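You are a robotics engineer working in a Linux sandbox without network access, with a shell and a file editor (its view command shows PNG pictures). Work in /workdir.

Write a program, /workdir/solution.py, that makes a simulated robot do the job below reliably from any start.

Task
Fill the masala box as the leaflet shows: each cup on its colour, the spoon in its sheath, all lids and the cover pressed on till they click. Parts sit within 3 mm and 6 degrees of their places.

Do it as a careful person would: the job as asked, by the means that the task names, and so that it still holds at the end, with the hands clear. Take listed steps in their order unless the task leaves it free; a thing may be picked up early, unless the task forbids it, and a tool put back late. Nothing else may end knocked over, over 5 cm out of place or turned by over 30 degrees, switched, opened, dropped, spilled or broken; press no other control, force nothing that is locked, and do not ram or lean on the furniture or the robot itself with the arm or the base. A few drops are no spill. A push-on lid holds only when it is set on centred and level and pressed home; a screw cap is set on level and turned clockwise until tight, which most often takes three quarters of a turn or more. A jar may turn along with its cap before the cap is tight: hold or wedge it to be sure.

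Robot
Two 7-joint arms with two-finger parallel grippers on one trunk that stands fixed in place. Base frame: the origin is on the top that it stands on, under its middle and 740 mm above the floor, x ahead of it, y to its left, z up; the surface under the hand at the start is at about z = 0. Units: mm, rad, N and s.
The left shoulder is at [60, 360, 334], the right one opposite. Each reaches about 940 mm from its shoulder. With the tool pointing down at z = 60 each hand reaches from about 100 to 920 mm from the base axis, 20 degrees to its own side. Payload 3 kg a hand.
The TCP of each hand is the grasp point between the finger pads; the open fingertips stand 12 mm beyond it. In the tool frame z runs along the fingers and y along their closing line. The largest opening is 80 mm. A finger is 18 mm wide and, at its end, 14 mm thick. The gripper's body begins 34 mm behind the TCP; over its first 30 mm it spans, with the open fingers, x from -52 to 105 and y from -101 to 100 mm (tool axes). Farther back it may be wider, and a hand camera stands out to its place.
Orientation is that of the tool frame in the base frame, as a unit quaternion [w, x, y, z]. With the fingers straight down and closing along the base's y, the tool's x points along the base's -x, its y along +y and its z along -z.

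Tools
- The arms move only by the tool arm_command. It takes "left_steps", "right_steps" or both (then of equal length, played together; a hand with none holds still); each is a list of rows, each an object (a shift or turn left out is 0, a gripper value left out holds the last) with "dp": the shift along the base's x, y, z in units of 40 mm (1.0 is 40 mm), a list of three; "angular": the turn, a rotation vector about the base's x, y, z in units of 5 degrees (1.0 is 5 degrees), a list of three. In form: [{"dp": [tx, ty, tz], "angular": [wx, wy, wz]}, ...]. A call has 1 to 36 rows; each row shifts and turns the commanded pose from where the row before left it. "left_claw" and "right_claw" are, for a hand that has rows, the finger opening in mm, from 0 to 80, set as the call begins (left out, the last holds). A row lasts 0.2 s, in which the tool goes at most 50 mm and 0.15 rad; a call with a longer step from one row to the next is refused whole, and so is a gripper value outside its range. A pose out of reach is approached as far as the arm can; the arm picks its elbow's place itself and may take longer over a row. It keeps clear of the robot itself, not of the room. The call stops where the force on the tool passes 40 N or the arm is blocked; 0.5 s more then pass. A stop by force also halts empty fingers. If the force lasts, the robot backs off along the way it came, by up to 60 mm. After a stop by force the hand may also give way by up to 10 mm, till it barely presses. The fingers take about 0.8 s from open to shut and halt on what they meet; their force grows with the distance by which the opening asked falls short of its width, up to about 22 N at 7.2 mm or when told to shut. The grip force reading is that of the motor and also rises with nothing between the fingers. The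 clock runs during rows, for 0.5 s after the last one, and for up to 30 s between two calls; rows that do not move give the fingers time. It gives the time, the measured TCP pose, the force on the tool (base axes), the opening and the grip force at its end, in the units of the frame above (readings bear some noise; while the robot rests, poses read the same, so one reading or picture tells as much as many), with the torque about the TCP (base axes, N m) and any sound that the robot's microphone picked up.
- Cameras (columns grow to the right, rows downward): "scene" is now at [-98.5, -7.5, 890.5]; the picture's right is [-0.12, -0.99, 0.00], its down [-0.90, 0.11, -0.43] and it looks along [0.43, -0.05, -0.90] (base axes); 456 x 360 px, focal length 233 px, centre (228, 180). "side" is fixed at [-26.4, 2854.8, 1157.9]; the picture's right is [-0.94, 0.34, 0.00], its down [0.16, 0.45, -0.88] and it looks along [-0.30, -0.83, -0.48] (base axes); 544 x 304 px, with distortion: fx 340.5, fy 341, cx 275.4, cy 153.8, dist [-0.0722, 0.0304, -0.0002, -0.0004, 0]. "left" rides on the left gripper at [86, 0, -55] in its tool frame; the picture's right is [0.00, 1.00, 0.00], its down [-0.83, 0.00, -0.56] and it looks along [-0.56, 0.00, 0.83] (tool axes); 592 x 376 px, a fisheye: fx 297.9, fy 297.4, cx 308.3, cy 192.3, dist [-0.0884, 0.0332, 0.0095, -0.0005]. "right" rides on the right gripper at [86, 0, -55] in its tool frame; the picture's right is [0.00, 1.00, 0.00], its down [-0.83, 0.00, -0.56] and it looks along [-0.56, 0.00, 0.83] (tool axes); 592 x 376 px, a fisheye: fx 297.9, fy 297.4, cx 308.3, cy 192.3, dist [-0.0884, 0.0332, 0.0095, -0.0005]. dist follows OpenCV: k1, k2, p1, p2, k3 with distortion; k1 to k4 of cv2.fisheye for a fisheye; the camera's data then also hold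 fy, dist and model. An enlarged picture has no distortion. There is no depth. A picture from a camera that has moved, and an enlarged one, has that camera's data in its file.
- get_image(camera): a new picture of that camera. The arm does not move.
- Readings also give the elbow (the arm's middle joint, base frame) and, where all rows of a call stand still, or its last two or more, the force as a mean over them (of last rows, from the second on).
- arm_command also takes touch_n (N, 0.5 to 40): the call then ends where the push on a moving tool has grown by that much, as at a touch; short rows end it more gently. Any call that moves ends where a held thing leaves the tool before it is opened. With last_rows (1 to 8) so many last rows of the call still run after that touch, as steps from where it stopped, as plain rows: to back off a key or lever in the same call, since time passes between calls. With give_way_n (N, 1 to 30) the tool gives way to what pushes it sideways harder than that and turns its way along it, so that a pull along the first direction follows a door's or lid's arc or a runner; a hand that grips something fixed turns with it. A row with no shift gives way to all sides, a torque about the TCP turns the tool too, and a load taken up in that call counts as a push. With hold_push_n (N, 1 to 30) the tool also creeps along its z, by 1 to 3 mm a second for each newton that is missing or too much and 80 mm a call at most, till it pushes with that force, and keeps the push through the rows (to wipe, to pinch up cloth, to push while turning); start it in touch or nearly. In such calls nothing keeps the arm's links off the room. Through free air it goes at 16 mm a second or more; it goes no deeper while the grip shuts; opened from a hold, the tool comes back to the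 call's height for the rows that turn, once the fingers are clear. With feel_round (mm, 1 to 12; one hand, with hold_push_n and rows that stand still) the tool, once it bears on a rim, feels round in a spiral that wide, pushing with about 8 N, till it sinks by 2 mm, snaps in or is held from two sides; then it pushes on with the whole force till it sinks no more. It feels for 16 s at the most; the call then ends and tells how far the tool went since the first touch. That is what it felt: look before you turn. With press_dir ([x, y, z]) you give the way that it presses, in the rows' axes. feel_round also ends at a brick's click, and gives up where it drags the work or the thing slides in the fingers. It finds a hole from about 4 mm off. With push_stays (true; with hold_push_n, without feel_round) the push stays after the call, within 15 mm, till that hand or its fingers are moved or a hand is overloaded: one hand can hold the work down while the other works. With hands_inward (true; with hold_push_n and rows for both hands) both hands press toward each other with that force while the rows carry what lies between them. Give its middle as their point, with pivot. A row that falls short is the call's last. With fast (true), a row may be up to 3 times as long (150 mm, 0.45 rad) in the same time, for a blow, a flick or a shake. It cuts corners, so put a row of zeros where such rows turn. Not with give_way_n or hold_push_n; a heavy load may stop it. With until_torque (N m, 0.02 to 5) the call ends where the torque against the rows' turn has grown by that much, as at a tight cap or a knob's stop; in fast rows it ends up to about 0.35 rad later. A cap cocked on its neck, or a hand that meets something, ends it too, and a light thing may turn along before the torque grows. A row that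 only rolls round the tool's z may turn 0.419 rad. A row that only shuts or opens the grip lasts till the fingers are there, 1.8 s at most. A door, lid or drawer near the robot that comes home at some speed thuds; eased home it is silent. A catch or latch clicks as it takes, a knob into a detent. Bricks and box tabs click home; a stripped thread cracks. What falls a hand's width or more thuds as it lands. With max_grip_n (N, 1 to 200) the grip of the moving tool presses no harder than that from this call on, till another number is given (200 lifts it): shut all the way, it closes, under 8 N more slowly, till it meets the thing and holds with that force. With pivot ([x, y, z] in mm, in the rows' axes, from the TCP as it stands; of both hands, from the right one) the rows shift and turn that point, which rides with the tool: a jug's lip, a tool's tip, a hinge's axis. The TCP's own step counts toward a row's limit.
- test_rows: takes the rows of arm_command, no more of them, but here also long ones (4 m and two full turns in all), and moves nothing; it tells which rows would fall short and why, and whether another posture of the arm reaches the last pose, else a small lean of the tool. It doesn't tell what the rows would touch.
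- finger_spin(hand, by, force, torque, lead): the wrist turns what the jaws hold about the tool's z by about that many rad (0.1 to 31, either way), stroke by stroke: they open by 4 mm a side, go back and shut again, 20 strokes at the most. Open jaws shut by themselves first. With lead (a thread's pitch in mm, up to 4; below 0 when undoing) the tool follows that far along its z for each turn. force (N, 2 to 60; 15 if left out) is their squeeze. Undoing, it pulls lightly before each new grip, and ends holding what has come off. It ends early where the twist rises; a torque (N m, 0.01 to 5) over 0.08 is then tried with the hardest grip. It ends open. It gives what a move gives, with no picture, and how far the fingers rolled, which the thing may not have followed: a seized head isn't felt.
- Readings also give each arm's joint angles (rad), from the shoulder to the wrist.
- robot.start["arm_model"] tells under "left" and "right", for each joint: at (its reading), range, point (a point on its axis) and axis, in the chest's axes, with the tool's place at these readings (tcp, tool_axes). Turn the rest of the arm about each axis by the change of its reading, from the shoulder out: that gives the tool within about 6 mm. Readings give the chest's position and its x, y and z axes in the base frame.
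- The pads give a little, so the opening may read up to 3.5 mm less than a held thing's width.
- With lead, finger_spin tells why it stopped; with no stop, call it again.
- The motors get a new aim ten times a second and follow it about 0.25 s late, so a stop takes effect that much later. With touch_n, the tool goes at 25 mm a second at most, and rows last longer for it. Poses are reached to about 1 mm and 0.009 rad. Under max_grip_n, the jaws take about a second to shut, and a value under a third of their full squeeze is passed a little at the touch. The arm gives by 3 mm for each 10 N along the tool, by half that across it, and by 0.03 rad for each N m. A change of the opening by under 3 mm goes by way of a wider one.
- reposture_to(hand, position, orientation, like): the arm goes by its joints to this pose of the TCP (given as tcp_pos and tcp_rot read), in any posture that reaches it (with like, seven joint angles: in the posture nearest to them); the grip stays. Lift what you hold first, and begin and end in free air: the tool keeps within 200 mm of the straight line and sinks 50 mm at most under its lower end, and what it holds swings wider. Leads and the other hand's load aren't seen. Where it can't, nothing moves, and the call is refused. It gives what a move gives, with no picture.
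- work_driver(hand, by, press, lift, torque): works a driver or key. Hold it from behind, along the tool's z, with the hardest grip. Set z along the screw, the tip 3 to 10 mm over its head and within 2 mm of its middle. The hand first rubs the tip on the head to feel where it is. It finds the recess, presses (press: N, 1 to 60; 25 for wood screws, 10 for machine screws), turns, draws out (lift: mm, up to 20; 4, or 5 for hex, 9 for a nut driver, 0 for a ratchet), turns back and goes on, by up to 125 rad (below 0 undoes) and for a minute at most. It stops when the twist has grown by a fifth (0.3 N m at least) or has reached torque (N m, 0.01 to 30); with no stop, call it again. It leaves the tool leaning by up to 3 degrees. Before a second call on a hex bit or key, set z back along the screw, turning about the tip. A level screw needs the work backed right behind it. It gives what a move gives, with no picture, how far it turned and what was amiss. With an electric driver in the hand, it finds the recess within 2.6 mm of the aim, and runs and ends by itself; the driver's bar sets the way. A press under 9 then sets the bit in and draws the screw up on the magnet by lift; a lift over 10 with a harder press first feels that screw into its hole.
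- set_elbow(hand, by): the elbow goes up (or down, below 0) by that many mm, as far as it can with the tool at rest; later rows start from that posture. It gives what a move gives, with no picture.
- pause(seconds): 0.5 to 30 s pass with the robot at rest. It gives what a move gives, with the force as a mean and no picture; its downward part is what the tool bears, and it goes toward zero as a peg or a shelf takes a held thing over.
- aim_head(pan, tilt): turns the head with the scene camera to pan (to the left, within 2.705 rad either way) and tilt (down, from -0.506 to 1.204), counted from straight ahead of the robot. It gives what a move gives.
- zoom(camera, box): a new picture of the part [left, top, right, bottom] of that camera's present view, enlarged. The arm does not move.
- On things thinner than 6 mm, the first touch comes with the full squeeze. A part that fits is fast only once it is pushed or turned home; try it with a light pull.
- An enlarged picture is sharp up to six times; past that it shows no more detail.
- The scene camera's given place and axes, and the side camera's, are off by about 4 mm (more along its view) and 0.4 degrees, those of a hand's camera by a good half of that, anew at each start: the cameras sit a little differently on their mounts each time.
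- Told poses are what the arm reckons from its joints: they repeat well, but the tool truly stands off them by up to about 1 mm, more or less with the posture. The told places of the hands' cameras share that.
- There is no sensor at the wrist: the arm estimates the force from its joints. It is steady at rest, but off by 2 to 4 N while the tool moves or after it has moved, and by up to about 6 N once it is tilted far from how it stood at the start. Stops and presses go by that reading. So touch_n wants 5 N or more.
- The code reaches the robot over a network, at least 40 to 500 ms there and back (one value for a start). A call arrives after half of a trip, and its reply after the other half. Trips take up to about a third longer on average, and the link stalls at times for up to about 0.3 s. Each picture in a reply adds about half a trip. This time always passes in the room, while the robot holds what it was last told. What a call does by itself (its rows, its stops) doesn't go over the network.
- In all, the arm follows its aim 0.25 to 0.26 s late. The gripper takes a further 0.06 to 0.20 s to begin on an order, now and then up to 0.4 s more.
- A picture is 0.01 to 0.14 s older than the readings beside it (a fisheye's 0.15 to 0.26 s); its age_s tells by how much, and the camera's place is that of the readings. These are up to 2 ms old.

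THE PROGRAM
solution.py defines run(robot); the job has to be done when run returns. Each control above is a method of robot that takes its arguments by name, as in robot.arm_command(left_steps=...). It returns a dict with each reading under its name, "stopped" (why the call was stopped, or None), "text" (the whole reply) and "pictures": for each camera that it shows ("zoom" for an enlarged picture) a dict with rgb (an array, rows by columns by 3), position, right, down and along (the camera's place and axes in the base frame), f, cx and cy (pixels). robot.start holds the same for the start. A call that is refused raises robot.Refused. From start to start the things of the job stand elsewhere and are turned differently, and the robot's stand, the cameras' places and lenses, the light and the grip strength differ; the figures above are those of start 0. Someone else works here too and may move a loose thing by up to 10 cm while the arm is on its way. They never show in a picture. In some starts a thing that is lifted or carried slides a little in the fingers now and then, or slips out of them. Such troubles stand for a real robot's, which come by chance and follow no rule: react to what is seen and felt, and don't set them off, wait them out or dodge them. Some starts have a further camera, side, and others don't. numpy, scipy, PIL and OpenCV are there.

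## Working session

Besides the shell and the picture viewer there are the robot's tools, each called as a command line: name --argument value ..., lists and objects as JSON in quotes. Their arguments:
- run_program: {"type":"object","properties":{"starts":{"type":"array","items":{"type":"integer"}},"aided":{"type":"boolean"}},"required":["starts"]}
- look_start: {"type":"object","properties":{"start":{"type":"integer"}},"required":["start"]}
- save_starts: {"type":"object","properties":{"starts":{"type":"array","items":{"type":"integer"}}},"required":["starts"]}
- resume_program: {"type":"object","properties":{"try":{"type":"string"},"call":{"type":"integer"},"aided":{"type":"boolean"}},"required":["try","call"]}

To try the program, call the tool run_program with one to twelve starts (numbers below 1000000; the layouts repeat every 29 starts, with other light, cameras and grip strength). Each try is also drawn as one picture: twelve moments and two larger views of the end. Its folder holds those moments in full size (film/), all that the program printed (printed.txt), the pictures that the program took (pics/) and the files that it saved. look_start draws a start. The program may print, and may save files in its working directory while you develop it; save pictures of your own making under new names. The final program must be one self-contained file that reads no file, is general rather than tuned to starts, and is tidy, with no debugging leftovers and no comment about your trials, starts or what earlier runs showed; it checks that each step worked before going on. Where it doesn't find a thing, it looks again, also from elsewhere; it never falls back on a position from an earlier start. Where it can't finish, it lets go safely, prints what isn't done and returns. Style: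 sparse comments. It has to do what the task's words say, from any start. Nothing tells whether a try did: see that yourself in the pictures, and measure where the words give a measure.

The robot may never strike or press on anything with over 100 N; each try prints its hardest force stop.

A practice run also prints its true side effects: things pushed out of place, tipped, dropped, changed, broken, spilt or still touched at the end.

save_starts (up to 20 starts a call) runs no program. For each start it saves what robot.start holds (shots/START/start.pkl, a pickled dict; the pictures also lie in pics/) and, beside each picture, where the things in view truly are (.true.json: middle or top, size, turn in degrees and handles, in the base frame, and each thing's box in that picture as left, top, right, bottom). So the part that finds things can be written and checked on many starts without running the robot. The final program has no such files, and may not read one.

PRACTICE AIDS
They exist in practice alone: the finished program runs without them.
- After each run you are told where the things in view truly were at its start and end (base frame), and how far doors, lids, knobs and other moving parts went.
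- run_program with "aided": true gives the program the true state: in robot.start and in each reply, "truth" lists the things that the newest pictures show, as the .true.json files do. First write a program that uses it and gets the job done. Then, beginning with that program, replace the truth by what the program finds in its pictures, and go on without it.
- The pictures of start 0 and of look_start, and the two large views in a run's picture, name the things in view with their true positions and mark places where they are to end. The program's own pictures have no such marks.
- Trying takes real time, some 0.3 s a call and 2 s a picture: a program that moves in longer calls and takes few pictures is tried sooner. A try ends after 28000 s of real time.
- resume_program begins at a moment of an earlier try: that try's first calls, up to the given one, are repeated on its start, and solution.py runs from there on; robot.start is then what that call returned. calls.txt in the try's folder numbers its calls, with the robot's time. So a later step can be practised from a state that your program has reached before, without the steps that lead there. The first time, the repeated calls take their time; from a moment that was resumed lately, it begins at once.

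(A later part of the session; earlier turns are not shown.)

```bash
cd /workdir; ls; ls dev dev/src; cat dev/src/00_head.py dev/src/20_world.py dev/src/30_arm.py
```

```text
dev
pics
runs
shots
solution.py
start0
dev:
a.png
b.png
core.py
geo0.py
kin0.py
kin1.py
lib0.py
mont.py
sheet.py
sheet0.png
sheet1.png
src
t1.py
t2.py
t3.py
t4.py

dev/src:
00_head.py
20_world.py
30_arm.py
40_rig.py
"""Fills the masala box: spoon into its sheath, each cup capped and set on its colour, cover on.

Units are mm, rad and N, in the robot's base frame.
"""
from dataclasses import dataclass, field

import cv2
import numpy as np
from scipy.optimize import linear_sum_assignment
from scipy.sparse.csgraph import dijkstra
from scipy.spatial.transform import Rotation

UP = np.array([0.0, 0.0, 1.0])
DOWN = np.diag([-1.0, 1.0, -1.0])


class Trouble(Exception):
    """A step did not work; it may be tried again after a new look."""


# ---------------------------------------------------------------- geometry

def unit(v):
    return v / np.linalg.norm(v, axis=-1, keepdims=True)


def wrap(angle):
    return (angle + np.pi) % (2 * np.pi) - np.pi


def turn(vector):
    return Rotation.from_rotvec(vector).as_matrix()


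def rot(axis, angle):
    """Rotation(s) about the x (0), y (1) or z (2) axis."""
    angle = np.asarray(angle, float)
    m = np.zeros(angle.shape + (3, 3))
    i, j = (axis + 1) % 3, (axis + 2) % 3
    m[..., axis, axis] = 1
    m[..., i, i] = m[..., j, j] = np.cos(angle)
    m[..., j, i] = np.sin(angle)
    m[..., i, j] = -np.sin(angle)
    return m


def between(a, b):
    return np.arccos(np.clip(np.sum(unit(a) * unit(b), -1), -1, 1))


def tipped(axis):
    """The smallest rotation that takes the vertical to this axis."""
    about = np.cross(UP, axis)
    return turn(about / (np.linalg.norm(about) + 1e-12) * between(UP, axis))


def tool_down(yaw, pitch=0.0):
    """Fingers down; a pitch above 0 raises the camera and turns its view downward."""
    return rot(2, yaw) @ rot(1, pitch) @ DOWN


def apart(a, b):
    return np.linalg.norm((np.asarray(a) - b)[..., :2], axis=-1)


def place(points, origin, axes):
    """Points of a body (k, 3) at one or many poses."""
    return origin[..., None, :] + points @ np.swapaxes(axes, -1, -2)


def ring(radius, height, count):
    a = np.arange(count) * 2 * np.pi / count
    return np.stack([radius * np.cos(a), radius * np.sin(a), np.full(count, float(height))], -1)


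# ---------------------------------------------------------------- the things

# Radius and height of the cylinder round each kind of thing.
SIZE = {"cup": (26.5, 37), "lid": (29.5, 24), "capped": (29.5, 54), "box": (100.5, 66),
        "cover": (105, 36), "spoon": (10, 58), "holder": (10, 20)}
BOARD_TOP = 12.0
LEAFLET_HEIGHT = 265.0
LEAFLET_NORMAL = unit(np.array([-265.0, 0.0, 193.0]))


@dataclass(eq=False)
class Thing:
    """A round thing, told by the middle of its foot and its axis."""
    kind: str
    pos: np.ndarray
    axis: np.ndarray = field(default_factory=UP.copy)
    yaw: float = 0.0
    spice: str = None
    placed: bool = False

    def at(self, height):
        return self.pos + height * self.axis

    @property
    def tilt(self):
        return between(self.axis, UP)

    def gap(self, points):
        radius, height = SIZE[self.kind]
        d = points - self.pos
        h = d @ self.axis
        side = np.sqrt(np.maximum(np.sum(d * d, -1) - h * h, 0)) - radius
        if self.kind == "box":
            side = np.abs(side + 1) - 1
        gap = np.hypot(np.maximum(side, 0), np.maximum(h - height, 0))
        return gap + np.minimum(np.maximum(side, h - height), 0)


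@dataclass
class Room:
    """What the arms have to keep clear of."""
    things: list = field(default_factory=list)
    back_wall: float = 740.0
    right_wall: float = -680.0
    leaflet: tuple = (480.0, -500.0, 250.0)

    def gap(self, points, skip=()):
        x, y, z = np.moveaxis(points, -1, 0)
        front, right, left = self.leaflet
        leaflet = np.max([(points - [front, 0, 0]) @ LEAFLET_NORMAL, right - y, y - left, z - LEAFLET_HEIGHT], 0)
        gap = np.min([leaflet, self.back_wall - x, y - self.right_wall], 0)
        low = z < 200
        for thing in self.things:
            if thing not in skip:
                gap[low] = np.minimum(gap[low], thing.gap(points[low]))
        return gap

    def all(self, kind):
        return [t for t in self.things if t.kind == kind]


# ---------------------------------------------------------------- the arms

UPPER_ARM = np.array([82.5, 0.0, 316.0])
FOREARM = np.array([-82.5, 0.0, 384.0])
WRIST_TO_TCP = np.array([-88.0, 0.0, 207.0])
# Balls (x, y, z, radius) round the links: shoulder, upper arm, elbow, forearm, wrist.
LINK_BALLS = [np.array(b, float) for b in (
    [(0, 60, 0, 62), (0, -60, 0, 62)],
    [(0, 0, 100, 62), (0, 0, 200, 62)],
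    [(0, 55, 0, 60), (0, -55, 0, 60), (-82, 0, 110, 60)],
    [(0, 0, -200, 58), (0, 60, -120, 50), (0, 75, -50, 50), (0, 70, 0, 55)],
    [(0, 0, 0, 52), (-88, 0, 0, 50), (-88, 0, 60, 47)])]
LINK_RADII = np.concatenate(LINK_BALLS)[:, 3]
WRIST_BALLS = 6
HAND_BODY = np.array(
    [(x, y, z) for x in (-27, 27) for y in np.linspace(-101, 101, 11) for z in (-34, -95)]
    + [(x, y, z) for x in (-52, 65, 85, 105) for y in (-20, 0, 20) for z in (-34, -72)], float)


def finger_points(opening):
    half = opening / 2
    return np.array([(s * x, t * (half + y), z) for s in (-1, 0, 1) for t in (-1, 1)
                     for x, y, z in ((9, 0, 12), (9, 14, 12), (10, 14, -3), (11, 22, -12), (13, 31, -22))])


class Arm:
    """Kinematics of one arm, with what is known of its hand."""

    def __init__(self, name, model, chest):
        self.name = name
        self.shoulder = np.add(chest, model["point"][0])
        self.low, self.high = np.array(model["range"]).T
        self.sign = np.ones(7)
        self.sign[::2] = np.sign(model["axis"][0][2])
        self.mount = np.zeros(6)
        self.load = None
        self.opening = 80.0
        self.aim = None

    def forward(self, q):
        """TCP, tool axes and the middles of the link balls for rows of joint angles."""
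        q = np.atleast_2d(q) * self.sign
        r1 = rot(2, q[:, 0])
        r3 = r1 @ rot(1, q[:, 1]) @ rot(2, q[:, 2])
        r4 = r3 @ rot(1, q[:, 3])
        r5 = r4 @ rot(2, q[:, 4])
        r6 = r5 @ rot(1, q[:, 5])
        shoulder = np.tile(self.shoulder, (len(q), 1))
        elbow = shoulder + r3 @ UPPER_ARM
        wrist = elbow + r4 @ FOREARM
        frames = zip(LINK_BALLS, (shoulder, shoulder, elbow, wrist, wrist), (r1, r3, r4, r5, r6))
        balls = np.concatenate([place(b[:, :3], origin, axes) for b, origin, axes in frames], 1)
        return wrist + r6 @ WRIST_TO_TCP, r6 @ rot(2, q[:, 6]), balls

    def inverse(self, tcp, axes, roll):
        """Joint angles (4 branches, n, 7) for n poses, each with its last joint given; NaN if none."""
        r6 = axes @ rot(2, -roll)
        reach = tcp - self.shoulder - r6 @ WRIST_TO_TCP
        a, b = np.linalg.norm(UPPER_ARM), np.linalg.norm(FOREARM)
        v6 = np.einsum("nij,ni->nj", r6, reach)
        found = []
        with np.errstate(invalid="ignore"):
            q4 = (np.arccos((np.sum(reach ** 2, -1) - a * a - b * b) / (2 * a * b))
                  + between(UPPER_ARM, UP) + between(FOREARM, UP))
            v4 = rot(1, -q4) @ UPPER_ARM + FOREARM
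            for s in (1, -1):
                q6 = s * np.arccos(v4[:, 2] / np.hypot(v6[:, 0], v6[:, 2])) - np.arctan2(v6[:, 0], v6[:, 2])
                v5 = np.einsum("nij,nj->ni", rot(1, q6), v6)
                q5 = np.arctan2(0, v4[:, 0]) - np.arctan2(v5[:, 1], v5[:, 0])
                r3 = r6 @ rot(1, -q6) @ rot(2, -q5) @ rot(1, -q4)
                for t in (1, -1):
                    found.append(np.stack([
                        np.arctan2(t * r3[:, 1, 2], t * r3[:, 0, 2]), t * np.arccos(r3[:, 2, 2]),
                        np.arctan2(t * r3[:, 2, 1], -t * r3[:, 2, 0]), q4, q5, q6, roll], -1))
        middle = (self.low + self.high) / 2
        return wrap(np.array(found) * self.sign - middle) + middle

    def plain_roll(self, tcp, axes):
        """The last joint's angle that puts the wrist between the shoulder and the tool."""
        outward = np.einsum("nij,ni->nj", axes, (tcp - self.shoulder) * [1, 1, 0])
        return -np.arctan2(-outward[:, 1], -outward[:, 0])

    def slack(self, q):
        return np.nan_to_num(np.minimum(q - self.low, self.high - q).min(-1), nan=-1.0)
```

```bash
cd /workdir; cat dev/src/40_rig.py dev/core.py dev/lib0.py dev/geo0.py dev/mont.py; cat solution.py
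```

```text
# ---------------------------------------------------------------- moving

@dataclass
class Approach:
    """A straight move of the tool, from a place in free air to where it works."""
    axes: np.ndarray
    start: np.ndarray
    end: np.ndarray
    cost: float = 0.0


class Rig:
    """Moves the arms without touching the room."""

    def __init__(self, robot, room):
        self.robot, self.room, self.state = robot, room, robot.start
        self.arms = [Arm(name, robot.start["arm_model"][name], robot.start["chest position"])
                     for name in ("left", "right")]
        self.random = np.random.default_rng(0)
        for arm in self.arms:
            arm.aim = self.pose(arm)

    def read(self, arm, what):
        return np.array(self.state[f"{arm.name}_{what}"])

    def pose(self, arm):
        return self.read(arm, "tcp_pos"), Rotation.from_quat(np.roll(self.read(arm, "tcp_rot"), -1)).as_matrix()

    def joints(self, arm):
        return self.read(arm, "joint angles")

    def other(self, arm):
        return self.arms[arm is self.arms[0]]

    def gaps(self, arm, q, opening=None, skip=(), with_load=True):
        """For rows of joint angles: the distances to the room and to the robot itself."""
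        tcp, axes, balls = arm.forward(q)
        body = HAND_BODY if arm.load is None or not with_load else np.vstack([HAND_BODY, arm.load.outline])
        hand = place(np.vstack([body, finger_points(arm.opening if opening is None else opening)]), tcp, axes)
        points = np.concatenate([balls[:, 4:], hand], 1)
        radii = np.concatenate([LINK_RADII[4:], np.zeros(hand.shape[1])])
        room = np.minimum((self.room.gap(points, skip) - radii).min(1), hand[:, :len(body), 2].min(1) - BOARD_TOP)
        far = len(LINK_RADII) - 4 - WRIST_BALLS
        own = np.minimum(self.column_gap(points[:, far:], arm.shoulder, 68) - radii[far:],
                         self.ball_gap(points[:, far:], balls[:, :3], LINK_RADII[:3]) - radii[far:]).min(1)
        other = self.other(arm)
        other_tcp, other_axes, other_balls = other.forward(self.joints(other))
        other_hand = place(np.array([(0, -70, -55), (0, 70, -55), (0, 0, -25), (80, 0, -55)]), other_tcp, other_axes)
        rest = np.min([
            self.ball_gap(points, np.concatenate([other_balls, other_hand], 1), np.r_[LINK_RADII, [55] * 4]) - 20,
            self.column_gap(points, other.shoulder, 75), self.column_gap(points, np.array([-10, 0, 950]), 65)], 0)
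        return room, np.minimum(own, (rest - radii).min(1))

    @staticmethod
    def column_gap(points, top, radius):
        return np.hypot(apart(points, top), np.maximum(points[..., 2] - top[2], 0)) - radius

    @staticmethod
    def ball_gap(points, middles, radii):
        return np.min([np.linalg.norm(points - middles[:, None, k], axis=-1) - r for k, r in enumerate(radii)], 0)

    def postures(self, arm, approaches, opening=None, skip=(), nearness=0.4):
        """The feasible approaches as (cost, approach, joint angles at its start), best first."""
        spread = np.radians(np.arange(-180, 180, 10))
        which = np.repeat(np.arange(len(approaches)), len(spread))
        axes, start, end, cost = (np.array([getattr(a, k) for a in approaches], float)[which]
                                  for k in ("axes", "start", "end", "cost"))
        roll = arm.plain_roll(end, axes) + np.tile(spread, len(approaches))
        q0, q1 = arm.inverse(start, axes, roll), arm.inverse(end, axes, roll)
        slack = np.minimum(arm.slack(q0), arm.slack(q1))
        branch, i = np.nonzero((slack > 0.07) & (np.abs(q0 - q1)[..., 3:].max(-1) < 0.8))
        q0, q1, slack = q0[branch, i], q1[branch, i], slack[branch, i]
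        cost = (cost[i] + 5 * np.maximum(0.3 - slack, 0) + 0.6 * np.abs(q1[:, 2]) + 0.4 * np.abs(q1[:, 4])
                + 0.5 * np.abs(q0 - q1).max(1) + nearness * np.abs(q0 - self.joints(arm)).max(1))
        found = {}
        for batch in np.array_split(np.argsort(cost), max(1, len(cost) // 150)):
            if not len(batch) or (len(found) > 3 and cost[batch[0]] > min(f[0] for f in found.values())):
                break
            room, own = np.minimum(self.gaps(arm, q0[batch], opening, skip),
                                   self.gaps(arm, q1[batch], opening, skip, with_load=False))
            total = cost[batch] + 0.15 * np.maximum(20 - room, 0) + 0.08 * np.maximum(30 - own, 0)
            for k in np.nonzero((room > 2) & (own > 0))[0]:
                n = which[i[batch[k]]]
                if total[k] < found.get(n, [np.inf])[0]:
                    found[n] = (total[k], approaches[n], q0[batch[k]])
        return sorted(found.values(), key=lambda f: f[0])

    def route(self, arm, goal):
        """Joint angles to pass through on a clear way to the goal, by a lazily checked road map."""
        start = self.joints(arm)
        tcp, axes, _ = arm.forward([start, goal])
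        room, own = self.gaps(arm, [start, goal])
        least_room, least_own = min(15, room.min() - 1), min(20, own.min() - 2)
        lowest = min(tcp[:, 2].min() - 15, 130)
        leeway = max(arm.load.leeway if arm.load else 1.2, between(axes[:, :, 2], -UP).max() + 0.05)

        def fine(q):
            p, r, _ = arm.forward(q)
            a, b = self.gaps(arm, q)
            return (a > least_room) & (b > least_own) & (p[:, 2] > lowest) & (between(r[:, :, 2], -UP) < leeway)

        def clear(a, b):
            return fine(np.linspace(a, b, int(np.abs(a - b).max() / 0.04) + 3)[1:-1]).all()

        if clear(start, goal):
            return [goal]
        n = 6000
        share = self.random.uniform(-0.1, 1.1, (n, 1))
        via = tcp[0] + share * (tcp[1] - tcp[0]) + self.random.normal(size=(n, 3)) * [70, 70, 50] + [15, 0, 25]
        level = tool_down(self.random.uniform(-np.pi, np.pi, n))
        nodes = arm.inverse(via, level, self.random.uniform(-np.pi, np.pi, n)).reshape(-1, 7)
        nodes = nodes[arm.slack(nodes) > 0.1]
        detour = np.linalg.norm(nodes - start, axis=1) + np.linalg.norm(nodes - goal, axis=1)
        nodes = nodes[np.argsort(detour * self.random.uniform(1, 1.5, len(nodes)))[:700]]
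        nodes = np.vstack([start, goal, nodes[fine(nodes)][:350]])
        length = np.linalg.norm(nodes[:, None] - nodes, axis=-1)
        cost, passed = length + 0.25 * length ** 2 + 0.5, set()
        for _ in range(400):
            _, before = dijkstra(cost, indices=0, return_predecessors=True)
            if before[1] < 0:
                break
            way = [1]
            while way[0]:
                way.insert(0, before[way[0]])
            for a, b in zip(way, way[1:]):
                if (a, b) not in passed and not clear(nodes[a], nodes[b]):
                    cost[a, b] = cost[b, a] = 0
                    break
                passed.add((a, b))
            else:
                k, short = 0, []
                while way[k] != 1:
                    k = next(j for j in range(len(way) - 1, k, -1) if j == k + 1 or clear(nodes[way[k]], nodes[way[j]]))
                    short.append(nodes[way[k]])
                return short
        raise Trouble(f"no clear way for the {arm.name} arm")

    def travel(self, arm, goal):
        if np.abs(goal - self.joints(arm)).max() < 0.02:
            return
        for q in self.route(arm, goal):
            tcp, axes, _ = arm.forward(q)
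            orientation = np.roll(Rotation.from_matrix(axes[0]).as_quat(), 1)
            try:
                self.state = self.robot.reposture_to(hand=arm.name, position=tcp[0].tolist(),
                                                     orientation=orientation.tolist(), like=q.tolist())
            except self.robot.Refused as why:
                raise Trouble(f"the {arm.name} arm refused a posture: {why}")
            arm.aim = (tcp[0], axes[0])
            if self.state["stopped"]:
                arm.aim = self.pose(arm)
                raise Trouble(self.state["stopped"])

    @staticmethod
    def rows(start, tcp, axes, step):
        shift = tcp - start[0]
        spin = Rotation.from_matrix(axes @ start[1].T).as_rotvec()
        n = int(np.clip(np.ceil(max(np.linalg.norm(shift) / step, np.linalg.norm(spin) / 0.1)), 1, 34))
        return [{"dp": (shift / n / 40).tolist(), "angular": (np.degrees(spin) / n / 5).tolist()}] * n

    def command(self, arm, rows, **options):
        self.state = self.robot.arm_command(**{f"{arm.name}_steps": rows}, **options)

    def reaches(self, arm, tcp, axes):
        """Whether the straight move there would be followed."""
        reply = self.robot.test_rows(**{f"{arm.name}_steps": self.rows(arm.aim, tcp, axes, 25)})
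        return reply

    def slide(self, arm, tcp, axes=None, step=25, **options):
        """A straight move; tells whether something stopped it."""
        axes = arm.aim[1] if axes is None else axes
        self.command(arm, self.rows(arm.aim, tcp, axes, step), **options)
        stopped = self.state["stopped"] or "hand out of reach" in self.state["text"]
        arm.aim = self.pose(arm) if stopped else (tcp, axes)
        return bool(stopped)

    def grip(self, arm, opening, force=200):
        self.command(arm, [{}], **{f"{arm.name}_claw": float(opening)}, max_grip_n=force)
        arm.opening = max(float(self.read(arm, "width")), 0.0)
        return arm.opening


import glob as _g, pickle, time, os, sys
for _f in sorted(_g.glob('/workdir/dev/src/*.py')): exec(compile(open(_f).read(),_f,'exec'))
np.set_printoptions(precision=2,suppress=True,linewidth=160)
def truth_things(T):
    out=[]
    for t in T:
        k={'masala box':'box','cup lid':'lid','spice spoon':'spoon','window cover':'cover'}.get(t['name'],'cup' if t['name'].endswith(' cup') else None)
        if k: out.append(Thing(k,np.array(t['centre'])-[0,0,SIZE[k][1]/2],yaw=np.radians(t['yaw']),spice=t['name'].split()[0] if k=='cup' else None))
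    return out
def all_truth(s):
    import json
    seen={}
    for f in _g.glob(f'/workdir/shots/{s%29}/pics/*.true.json'):
        for t in json.load(open(f))['things']: seen[(t['name'],tuple(t['centre']))]=t
    return list(seen.values())
OFFS={s:0 for s in (0,7,11,20,23)}; OFFS.update({s:-200 for s in (2,6,10,14,15,18,22,24,25)}); OFFS[27]=-150
def truth_room(s):
    o=OFFS.get(s%29,-100); dx=-50 if s%29==27 else 0
    return Room(truth_things(all_truth(s)),800+dx,-720+o,(545+dx,-255+o,165+o))
class Fake:
    Refused=RuntimeError
    def __init__(s,n): s.start=pickle.load(open(f'/workdir/shots/{n}/start.pkl','rb'))
def which_start(robot):
    p=np.array(robot.start['left_tcp_pos'])
    box=[t for t in robot.start['truth'] if t['name']=='salt cup'][0]['centre']
    return min(range(29),key=lambda s:np.linalg.norm(np.array([t for t in all_truth(s) if t['name']=='salt cup'][0]['centre'])-box))
def extra(s): return [l for l in s['text'].split('\n') if not l.startswith(('left_','right_','chest','head','time','left j','right j'))]
def park(rig,arm):
    p=np.array([380,560,380.]) if arm.name=='left' else np.array([390,-470,400.])
    rig.travel(arm,rig.postures(arm,[Approach(tool_down(0),p,p)],nearness=0)[0][2])
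def keep(name,r,cam,rig=None):
    p=r['pictures'][cam]
    cv2.imwrite(name+'.png',p['rgb'][...,::-1])
    pickle.dump(dict(pic=p,truth=r.get('truth'),state=rig and {k:v for k,v in rig.state.items() if k!='pictures'}),open(name+'.pkl','wb'))
    return p
import numpy as np, cv2, os, sys, pickle, time
from scipy.spatial.transform import Rotation as Rot
DOWN=np.diag([-1.,1,-1])
def Rz(a): return Rot.from_rotvec([0,0,a]).as_matrix()
def tool(yaw=0,pitch=0):
    return Rz(np.radians(yaw))@Rot.from_rotvec([0,np.radians(pitch),0]).as_matrix()@DOWN
class B:
    def __init__(s,robot): s.r=robot; s.s=robot.start; s.n=0
    def pose(s,h):
        q=s.s[h+'_tcp_rot']; return np.array(s.s[h+'_tcp_pos']),Rot.from_quat([*q[1:],q[0]]).as_matrix()
    def rows(s,p0,R0,p,R,step=40,astep=.13):
        d=np.array(p)-p0; w=Rot.from_matrix(R@R0.T).as_rotvec()
        n=int(max(1,np.ceil(np.linalg.norm(d)/step),np.ceil(np.linalg.norm(w)/astep)))
        return [{'dp':list(map(float,d/n/40)),'angular':list(map(float,np.degrees(w)/5/n))}]*n
    def go(s,h,p,R=None,claw=None,step=40,verbose=False,**k):
        p0,R0=s.pose(h)
        rows=s.rows(p0,R0,p,R0 if R is None else R,step)
        if claw is not None: k[h+'_claw']=claw
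        for i in range(0,len(rows),36):
            s.s=s.r.arm_command(**{h+'_steps':rows[i:i+36]},**k)
        e=np.linalg.norm(s.pose(h)[0]-p)
        if s.s['stopped'] or e>3 or verbose: print('go',h,np.round(p,1),'->',s.s[h+'_tcp_pos'],s.s['stopped'],s.s[h+'_wrist_force'],s.s[h+'_width'],s.extra())
        return s.s
    def extra(s): return [l for l in s.s['text'].split('\n') if not l.startswith(('left','right','chest','head','time'))]
    def claw(s,h,w,**k):
        s.s=s.r.arm_command(**{h+'_steps':[{}],h+'_claw':w},**k); return s.s[h+'_width']
    def keep(s,name,p,r,h=None):
        cv2.imwrite(name+'.png',p['rgb'][...,::-1])
        pickle.dump(dict(pic=p,truth=r.get('truth'),state={k:v for k,v in s.s.items() if k!='pictures'}),open(name+'.pkl','wb'))
        return p
    def snap(s,c,name):
        r=s.r.get_image(camera=c); return s.keep(name,r['pictures'][c],r)
    def zoom(s,c,box,name):
        r=s.r.zoom(camera=c,box=[float(b) for b in box]); return s.keep(name,r['pictures']['zoom'],r)
def project(p,X):
    X=np.asarray(X,float)-p['position']
    x,y,z=X@p['right'],X@p['down'],X@p['along']
    if p.get('model')=='fisheye':
        r=np.hypot(x,y)+1e-9; t=np.arctan2(r,z); k=p['dist']
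        d=t*(1+k[0]*t**2+k[1]*t**4+k[2]*t**6+k[3]*t**8)/r
    else: d=1/z
    return np.stack([p['f']*x*d+p['cx'],p.get('fy',p['f'])*y*d+p['cy']],-1)
exec(open('/workdir/dev/kin1.py').read().split("if __name__")[0])
np.seterr(invalid='ignore')
SG={'left':np.array([-1,1,-1,1,-1,1,-1.]),'right':np.ones(7)}
SH={'left':np.array([60,360,334.]),'right':np.array([60,-360,334.])}
def sols(h,p,R): return ik(np.array(p,float)-SH[h],R,np.linspace(-3.14,3.14,360),SG[h])
def quat(R):
    q=Rot.from_matrix(R).as_quat(); return [float(q[3]),*map(float,q[:3])]
def best(b,h,p,R):
    q=sols(h,p,R)
    if not len(q): return None
    E,W,T=fk(q*SG[h]); m=np.minimum(q-LO,HI-q).min(1)
    q0=np.array(b.s[h+'_joint angles'])
    c=-E[:,2]/100-np.minimum(m,.3)*5+.1*np.abs(q-q0).sum(1)+.3*np.abs(q[:,2])
    return q[np.argmin(c)]
def jgo(b,h,p,R,q=None):
    q=best(b,h,p,R) if q is None else q
    if q is None: print('no ik',h,p); return False
    t=time.time()
    try: b.s=b.r.reposture_to(hand=h,position=list(map(float,p)),orientation=quat(R),like=list(map(float,q)))
    except b.r.Refused as e: print('refused',h,p,q,e); return False
    print('jgo',h,np.round(p),q,'->',b.s[h+'_tcp_pos'],b.s[h+'_joint angles'],b.s['stopped'],b.extra(),b.s['time'],round(time.time()-t,1))
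    return True
def truth(b,name,near=None):
    T=[t for t in b.r.get_image(camera='scene')['truth'] if t['name']==name]
    if near is not None: T.sort(key=lambda t:np.linalg.norm(np.array(t['centre'][:2])-near[:2]))
    if not T: print('no truth',name); return None
    print('  truth',name,T[0]['centre'],'yaw',T[0]['yaw'],'tilt',T[0]['tilt'],T[0]['foot_top_z']); return T[0]
def rep(b,h,tag=''):
    s=b.s; print(' ',tag,s[h+'_tcp_pos'],'F',s[h+'_wrist_force'],'M',s[h+'_moment'],'w',s[h+'_width'],s[h+'_grip_force'],s['stopped'],[l for l in s['text'].split('\n') if not l.startswith(('left_','right_','chest','head','time','left j','right j'))],s['time'])
def cmd(b,h,rows,tag='',**k):
    b.s=b.r.arm_command(**{h+'_steps':[{'dp':[x/40 for x in r]} for r in rows]},**k); rep(b,h,tag)
exec(open('/workdir/dev/lib0.py').read())
def load(n): return pickle.load(open(n+'.pkl','rb'))
def rays(p,uv):
    uv=np.asarray(uv,float);x=(uv[...,0]-p['cx'])/p['f'];y=(uv[...,1]-p['cy'])/p.get('fy',p['f']);z=np.ones_like(x)
    if p.get('model')=='fisheye':
        d=np.hypot(x,y)+1e-9;t=d.copy();k=p['dist']
        for _ in range(8): t=d/(1+k[0]*t**2+k[1]*t**4+k[2]*t**6+k[3]*t**8)
        z=d/np.tan(t)
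    return x[...,None]*p['right']+y[...,None]*p['down']+z[...,None]*p['along']
def onz(p,uv,z):
    r=rays(p,uv);return p['position']+r*((z-p['position'][2])/r[...,2])[...,None]
def ortho(p,x0,x1,y0,y1,z,res):
    X,Y=np.meshgrid(np.arange(x1,x0,-res),np.arange(y1,y0,-res),indexing='ij')
    uv=project(p,np.stack([X,Y,X*0+z],-1)).astype('f4')-.5
    return cv2.remap(p['rgb'],uv[...,0],uv[...,1],cv2.INTER_CUBIC)
import sys,cv2,numpy as np
def mont(files,cols,out='/workdir/dev/a.png',h=None):
    z=[cv2.imread(f) if isinstance(f,str) else f for f in files]
    if h: z=[cv2.resize(a,None,fx=h/a.shape[0],fy=h/a.shape[0],interpolation=cv2.INTER_AREA) for a in z]
    rows=[]
    for i in range(0,len(z),cols):
        r=z[i:i+cols];H=max(a.shape[0] for a in r)
        rows.append(np.hstack([np.pad(a,((0,H-a.shape[0]),(0,0),(0,0))) for a in r]))
    W=max(r.shape[1] for r in rows)
    cv2.imwrite(out,np.vstack([np.pad(r,((0,0),(0,W-r.shape[1]),(0,0))) for r in rows]))
if __name__=='__main__':
    mont([f if f.endswith('.png') else f+'.png' for f in sys.argv[3:]],int(sys.argv[2]),'/workdir/dev/'+sys.argv[1]+'.png')
exec(open('/workdir/dev/core.py').read())
import re
def run(robot):
    s=which_start(robot); room=truth_room(s); room.things=room.all('box'); rig=Rig(robot,room); T0=time.time()
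    for a in rig.arms: park(rig,a)
    L,R=rig.arms
    for a in rig.arms: rig.grip(a,32)
    def ask(a,p,axes):
        p0,R0=a.aim
        w=Rotation.from_matrix(axes@R0.T).as_rotvec()
        rep=robot.test_rows(**{a.name+'_steps':[{'dp':((p-p0)/40).tolist(),'angular':(np.degrees(w)/5).tolist()}]})
        return rep['text']
    out=[];seen=set()
    for az in [0,45,-45]:
      for z in [26,80]:
        for yaw,pitch in [(180,0),(180,-10),(180,-20),(90,0),(0,0),(0,20),(0,35)]:
            line=''
            for r in [130,150,170,190,210,230,250]:
                a=np.radians(az);p=np.array([60+r*np.cos(a),-360+r*np.sin(a),z]);axes=tool_down(a+np.radians(yaw),np.radians(pitch))
                t=ask(R,p,axes); out.append(('right',p,axes,t))
                k=re.sub(r'-?[\d.]+','#',t)
                if k not in seen: seen.add(k); print('NEW',t)
                line+='Y' if 'every row' in t else '.' if 'no clear' in t else 'o'
            print(az,z,yaw,pitch,axes[:,2],line,round(time.time()-T0))
    pickle.dump(out,open('probe.pkl','wb'))
```

View /workdir/start0/pics/000_scene.png

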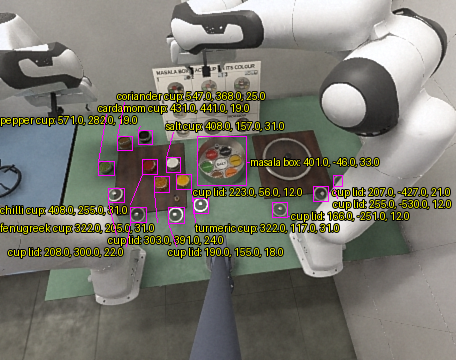

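```bash
cd /workdir; cat shots/0/pics/000_scene.true.json | head -c 2500; ls runs; ls runs/004_start0 runs/005_start0 runs/006_start0 runs/007*; cd runs/005_start0; python3 ../../dev/mont.py a 3 cup0z lid0z cov0z box0z box1z box2z
```

```text
{"time_s": 0.0, "things": [{"name": "masala box", "centre": [401.0, -46.0, 33.0], "size": [201.0, 201.0, 66.0], "yaw": -82.0, "tilt": 0, "foot_top_z": [0.0, 66.0], "box": [197, 136, 246, 185]}, {"name": "salt cup", "centre": [408.0, 157.0, 31.0], "size": [53.0, 53.0, 37.0], "yaw": 142.0, "tilt": 0, "foot_top_z": [12.0, 49.0], "box": [166, 157, 180, 172]}, {"name": "turmeric cup", "centre": [322.0, 117.0, 31.0], "size": [53.0, 53.0, 37.0], "yaw": -161.0, "tilt": 0, "foot_top_z": [12.0, 49.0], "box": [176, 174, 191, 189]}, {"name": "pepper cup", "centre": [571.0, 282.0, 19.0], "size": [53.0, 53.0, 37.0], "yaw": 77.0, "tilt": 0, "foot_top_z": [0.0, 37.0], "box": [138, 130, 152, 144]}, {"name": "chilli cup", "centre": [408.0, 255.0, 31.0], "size": [53.0, 53.0, 37.0], "yaw": -90.0, "tilt": 0, "foot_top_z": [12.0, 49.0], "box": [142, 159, 157, 174]}, {"name": "cardamom cup", "centre": [431.0, 441.0, 19.0], "size": [53.0, 53.0, 37.0], "yaw": -64.0, "tilt": 0, "foot_top_z": [0.0, 37.0], "box": [98, 161, 114, 175]}, {"name": "coriander cup", "centre": [547.0, 368.0, 25.0], "size": [53.0, 53.0, 37.0], "yaw": 149.0, "tilt": 18, "foot_top_z": [-4.0, 54.0], "box": [117, 136, 132, 150]}, {"name": "fenugreek cup", "centre": [322.0, 205.0, 31.0], "size": [53.0, 53.0, 37.0], "yaw": 83.0, "tilt": 0, "foot_top_z": [12.0, 49.0], "box": [154, 176, 169, 192]}, {"name": "spice spoon", "centre": [252.0, 145.0, 41.0], "size": [17.0, 8.0, 58.0], "yaw": -90.0, "tilt": 0, "foot_top_z": [12.0, 70.0]}, {"name": "cup lid", "centre": [303.0, 391.0, 24.0], "size":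 [59.0, 59.0, 24.0], "yaw": 31.0, "tilt": 0, "foot_top_z": [12.0, 36.0], "box": [108, 188, 124, 202]}, {"name": "cup lid", "centre": [190.0, 155.0, 18.0], "size": [59.0, 59.0, 24.0], "yaw": 155.0, "tilt": 13, "foot_top_z": [-2.0, 39.0], "box": [168, 207, 184, 223]}, {"name": "cup lid", "centre": [223.0, 56.0, 12.0], "size": [59.0, 59.0, 24.0], "yaw": -164.0, "tilt": 0, "foot_top_z": [0.0, 24.0], "box": [193, 198, 208, 213]}, {"name": "cup lid", "centre": [208.0, 300.0, 22.0], "size": [59.0, 59.0, 24.0], "yaw": 88.0, "tilt": 20, "foot_top_z": [0.0, 43.0], "box": [130, 207, 146, 222]}, {"name": "cup lid", "centre": [207.0, -427.0, 21.0], "size": [59.0, 59.0, 24.0], "yaw": -1.0, "tilt": 20, "foot_top_z": [0.0, 43.0], "box": [313, 186, 328, 201]}, {"name": "cup lid", "centre": [255.0, -530.0, 12.0], "size": [59.0, 59.0, 24.0], "yaw": -88.0, "tilt": 0, "foot_top_z": [0.0, 24.0], "box": [333, 175, 342, 186]}, {"name": "cup lid", "centr003_start0
004_start0
005_start0
006_start0
007_start11
007_start14
007_start22
007_start27
007_start9
008_start7
009_start7
runs/004_start0:
calls.txt
film
film.png
lid0.pkl
lid0.png
pics
printed.txt
solution.py
sp0.pkl
sp0.png
sp0z.pkl
sp0z.png
sp1.pkl
sp1.png
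sp1z.pkl
sp1z.png

runs/005_start0:
box0.pkl
box0.png
box0z.pkl
box0z.png
box1.pkl
box1.png
box1z.pkl
box1z.png
box2.pkl
box2.png
box2z.pkl
box2z.png
calls.txt
closed.pkl
closed.png
cov0.pkl
cov0.png
cov0z.pkl
cov0z.png
cup0.pkl
cup0.png
cup0z.pkl
cup0z.png
film
film.png
hand0.pkl
hand0.png
hand0z.pkl
hand0z.png
hand1.pkl
hand1.png
hand1z.pkl
hand1z.png
hand2z.pkl
hand2z.png
lid0.pkl
lid0.png
lid0z.pkl
lid0z.png
pan-1.pkl
pan-1.png
pan1.pkl
pan1.png
pics
printed.txt
side0.pkl
side0.png
solution.py

runs/006_start0:
calls.txt
film
film.png
held.pkl
held.png
heldcup.pkl
heldcup.png
heldz.pkl
heldz.png
hover.pkl
hover.png
hover2.pkl
hover2.png
hoverz.pkl
hoverz.png
inbox.pkl
inbox.png
overbox.pkl
overbox.png
pics
placed.pkl
placed.png
printed.txt
solution.py
sp_done.pkl
sp_done.png
sp_grip.pkl
sp_grip.png
sp_in.pkl
sp_in.png
sp_lift.pkl
sp_lift.png
sp_open.pkl
sp_open.png
sp_over.pkl
sp_over.png

runs/007_start11:
calls.txt
film
film.png
pics
printed.txt
scene.pkl
scene.png
solution.py

runs/007_start14:
calls.txt
film
film.png
pics
printed.txt
scene.pkl
scene.png
solution.py

runs/007_start22:
calls.txt
film
film.png
pics
printed.txt
scene.pkl
scene.png
solution.py

runs/007_start27:
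calls.txt
film
film.png
pics
printed.txt
scene.pkl
scene.png
solution.py

runs/007_start9:
calls.txt
film
film.png
pics
printed.txt
scene.pkl
scene.png
solution.py
```

View /workdir/dev/a.png

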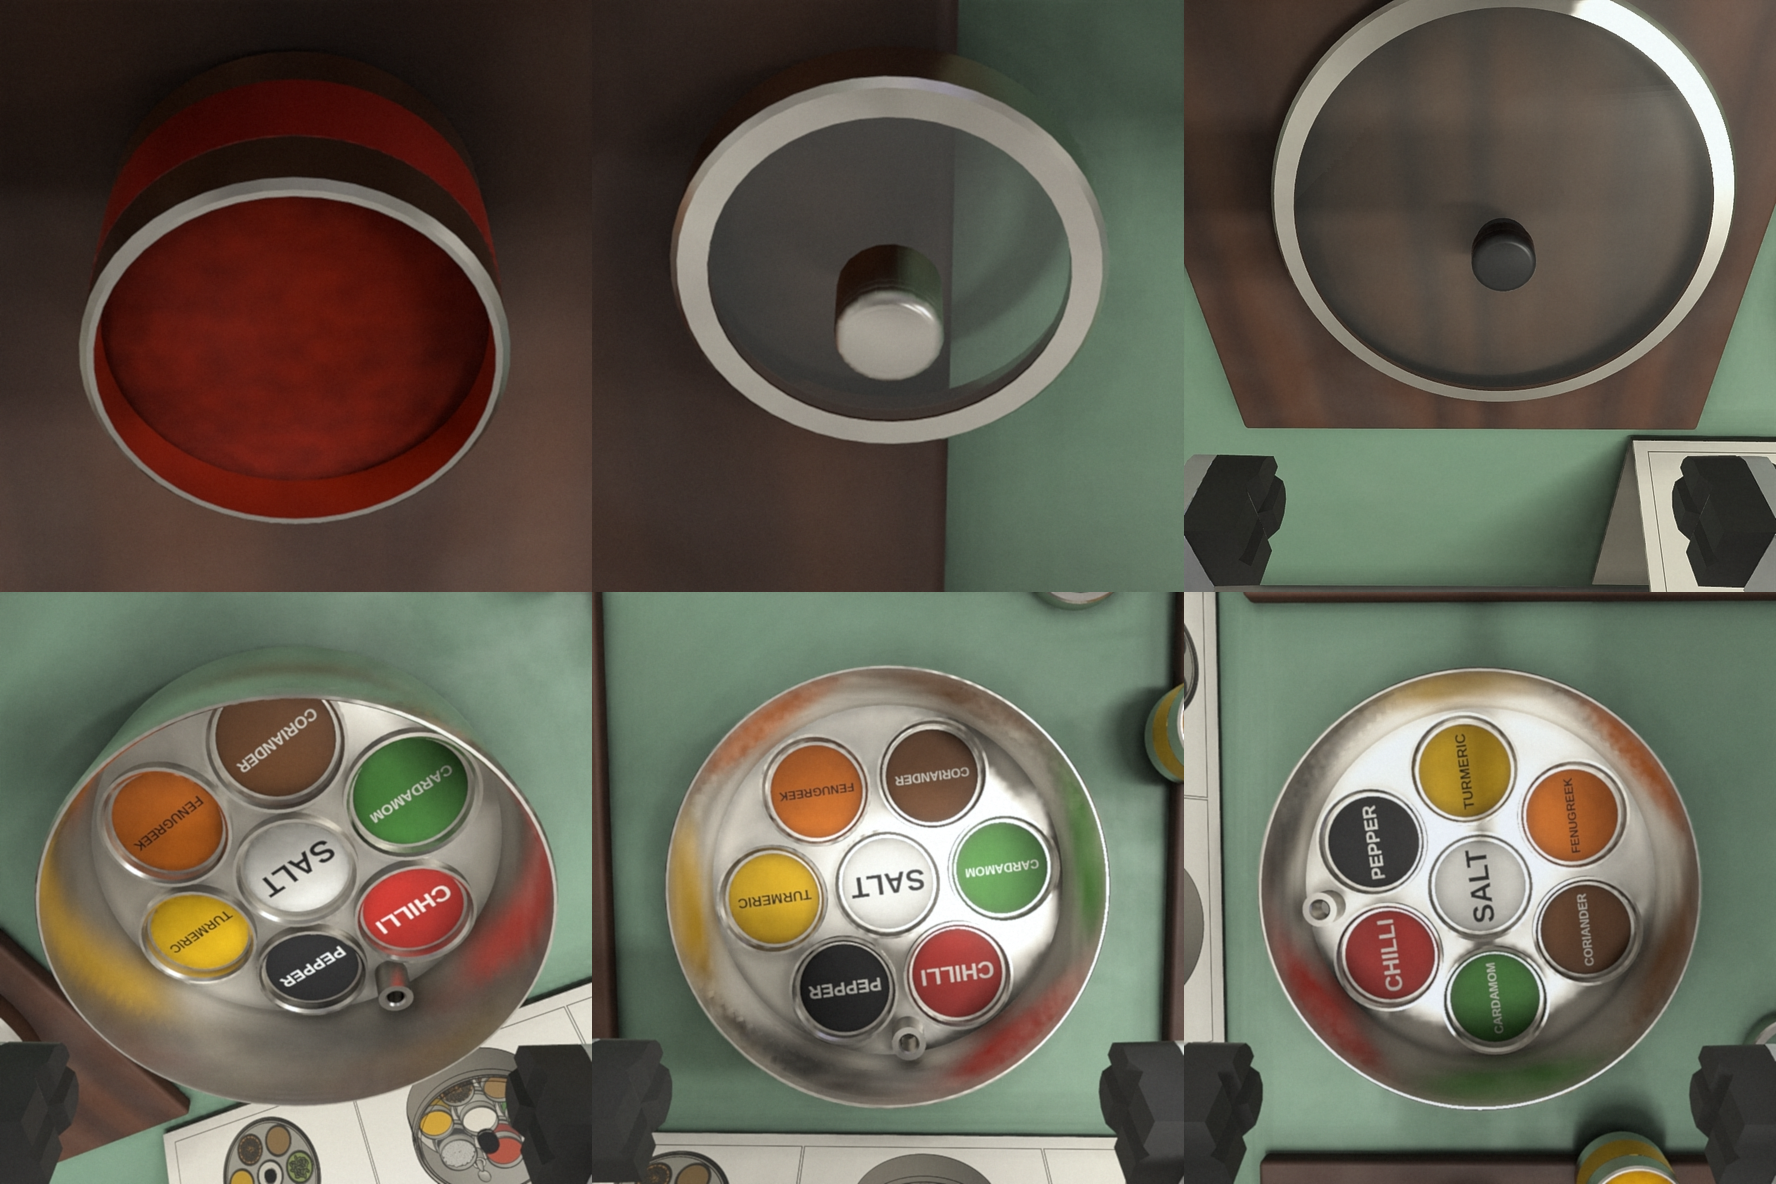

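```bash
cd /workdir/runs/006_start0; python3 ../../dev/mont.py a 3 held heldz hover hoverz hover2 heldcup overbox inbox sp_grip; cd ..; python3 ../dev/mont.py b 3 007_start11/scene 007_start14/scene 007_start22/scene 007_start27/scene 007_start9/scene
```

```text
(no output)
```

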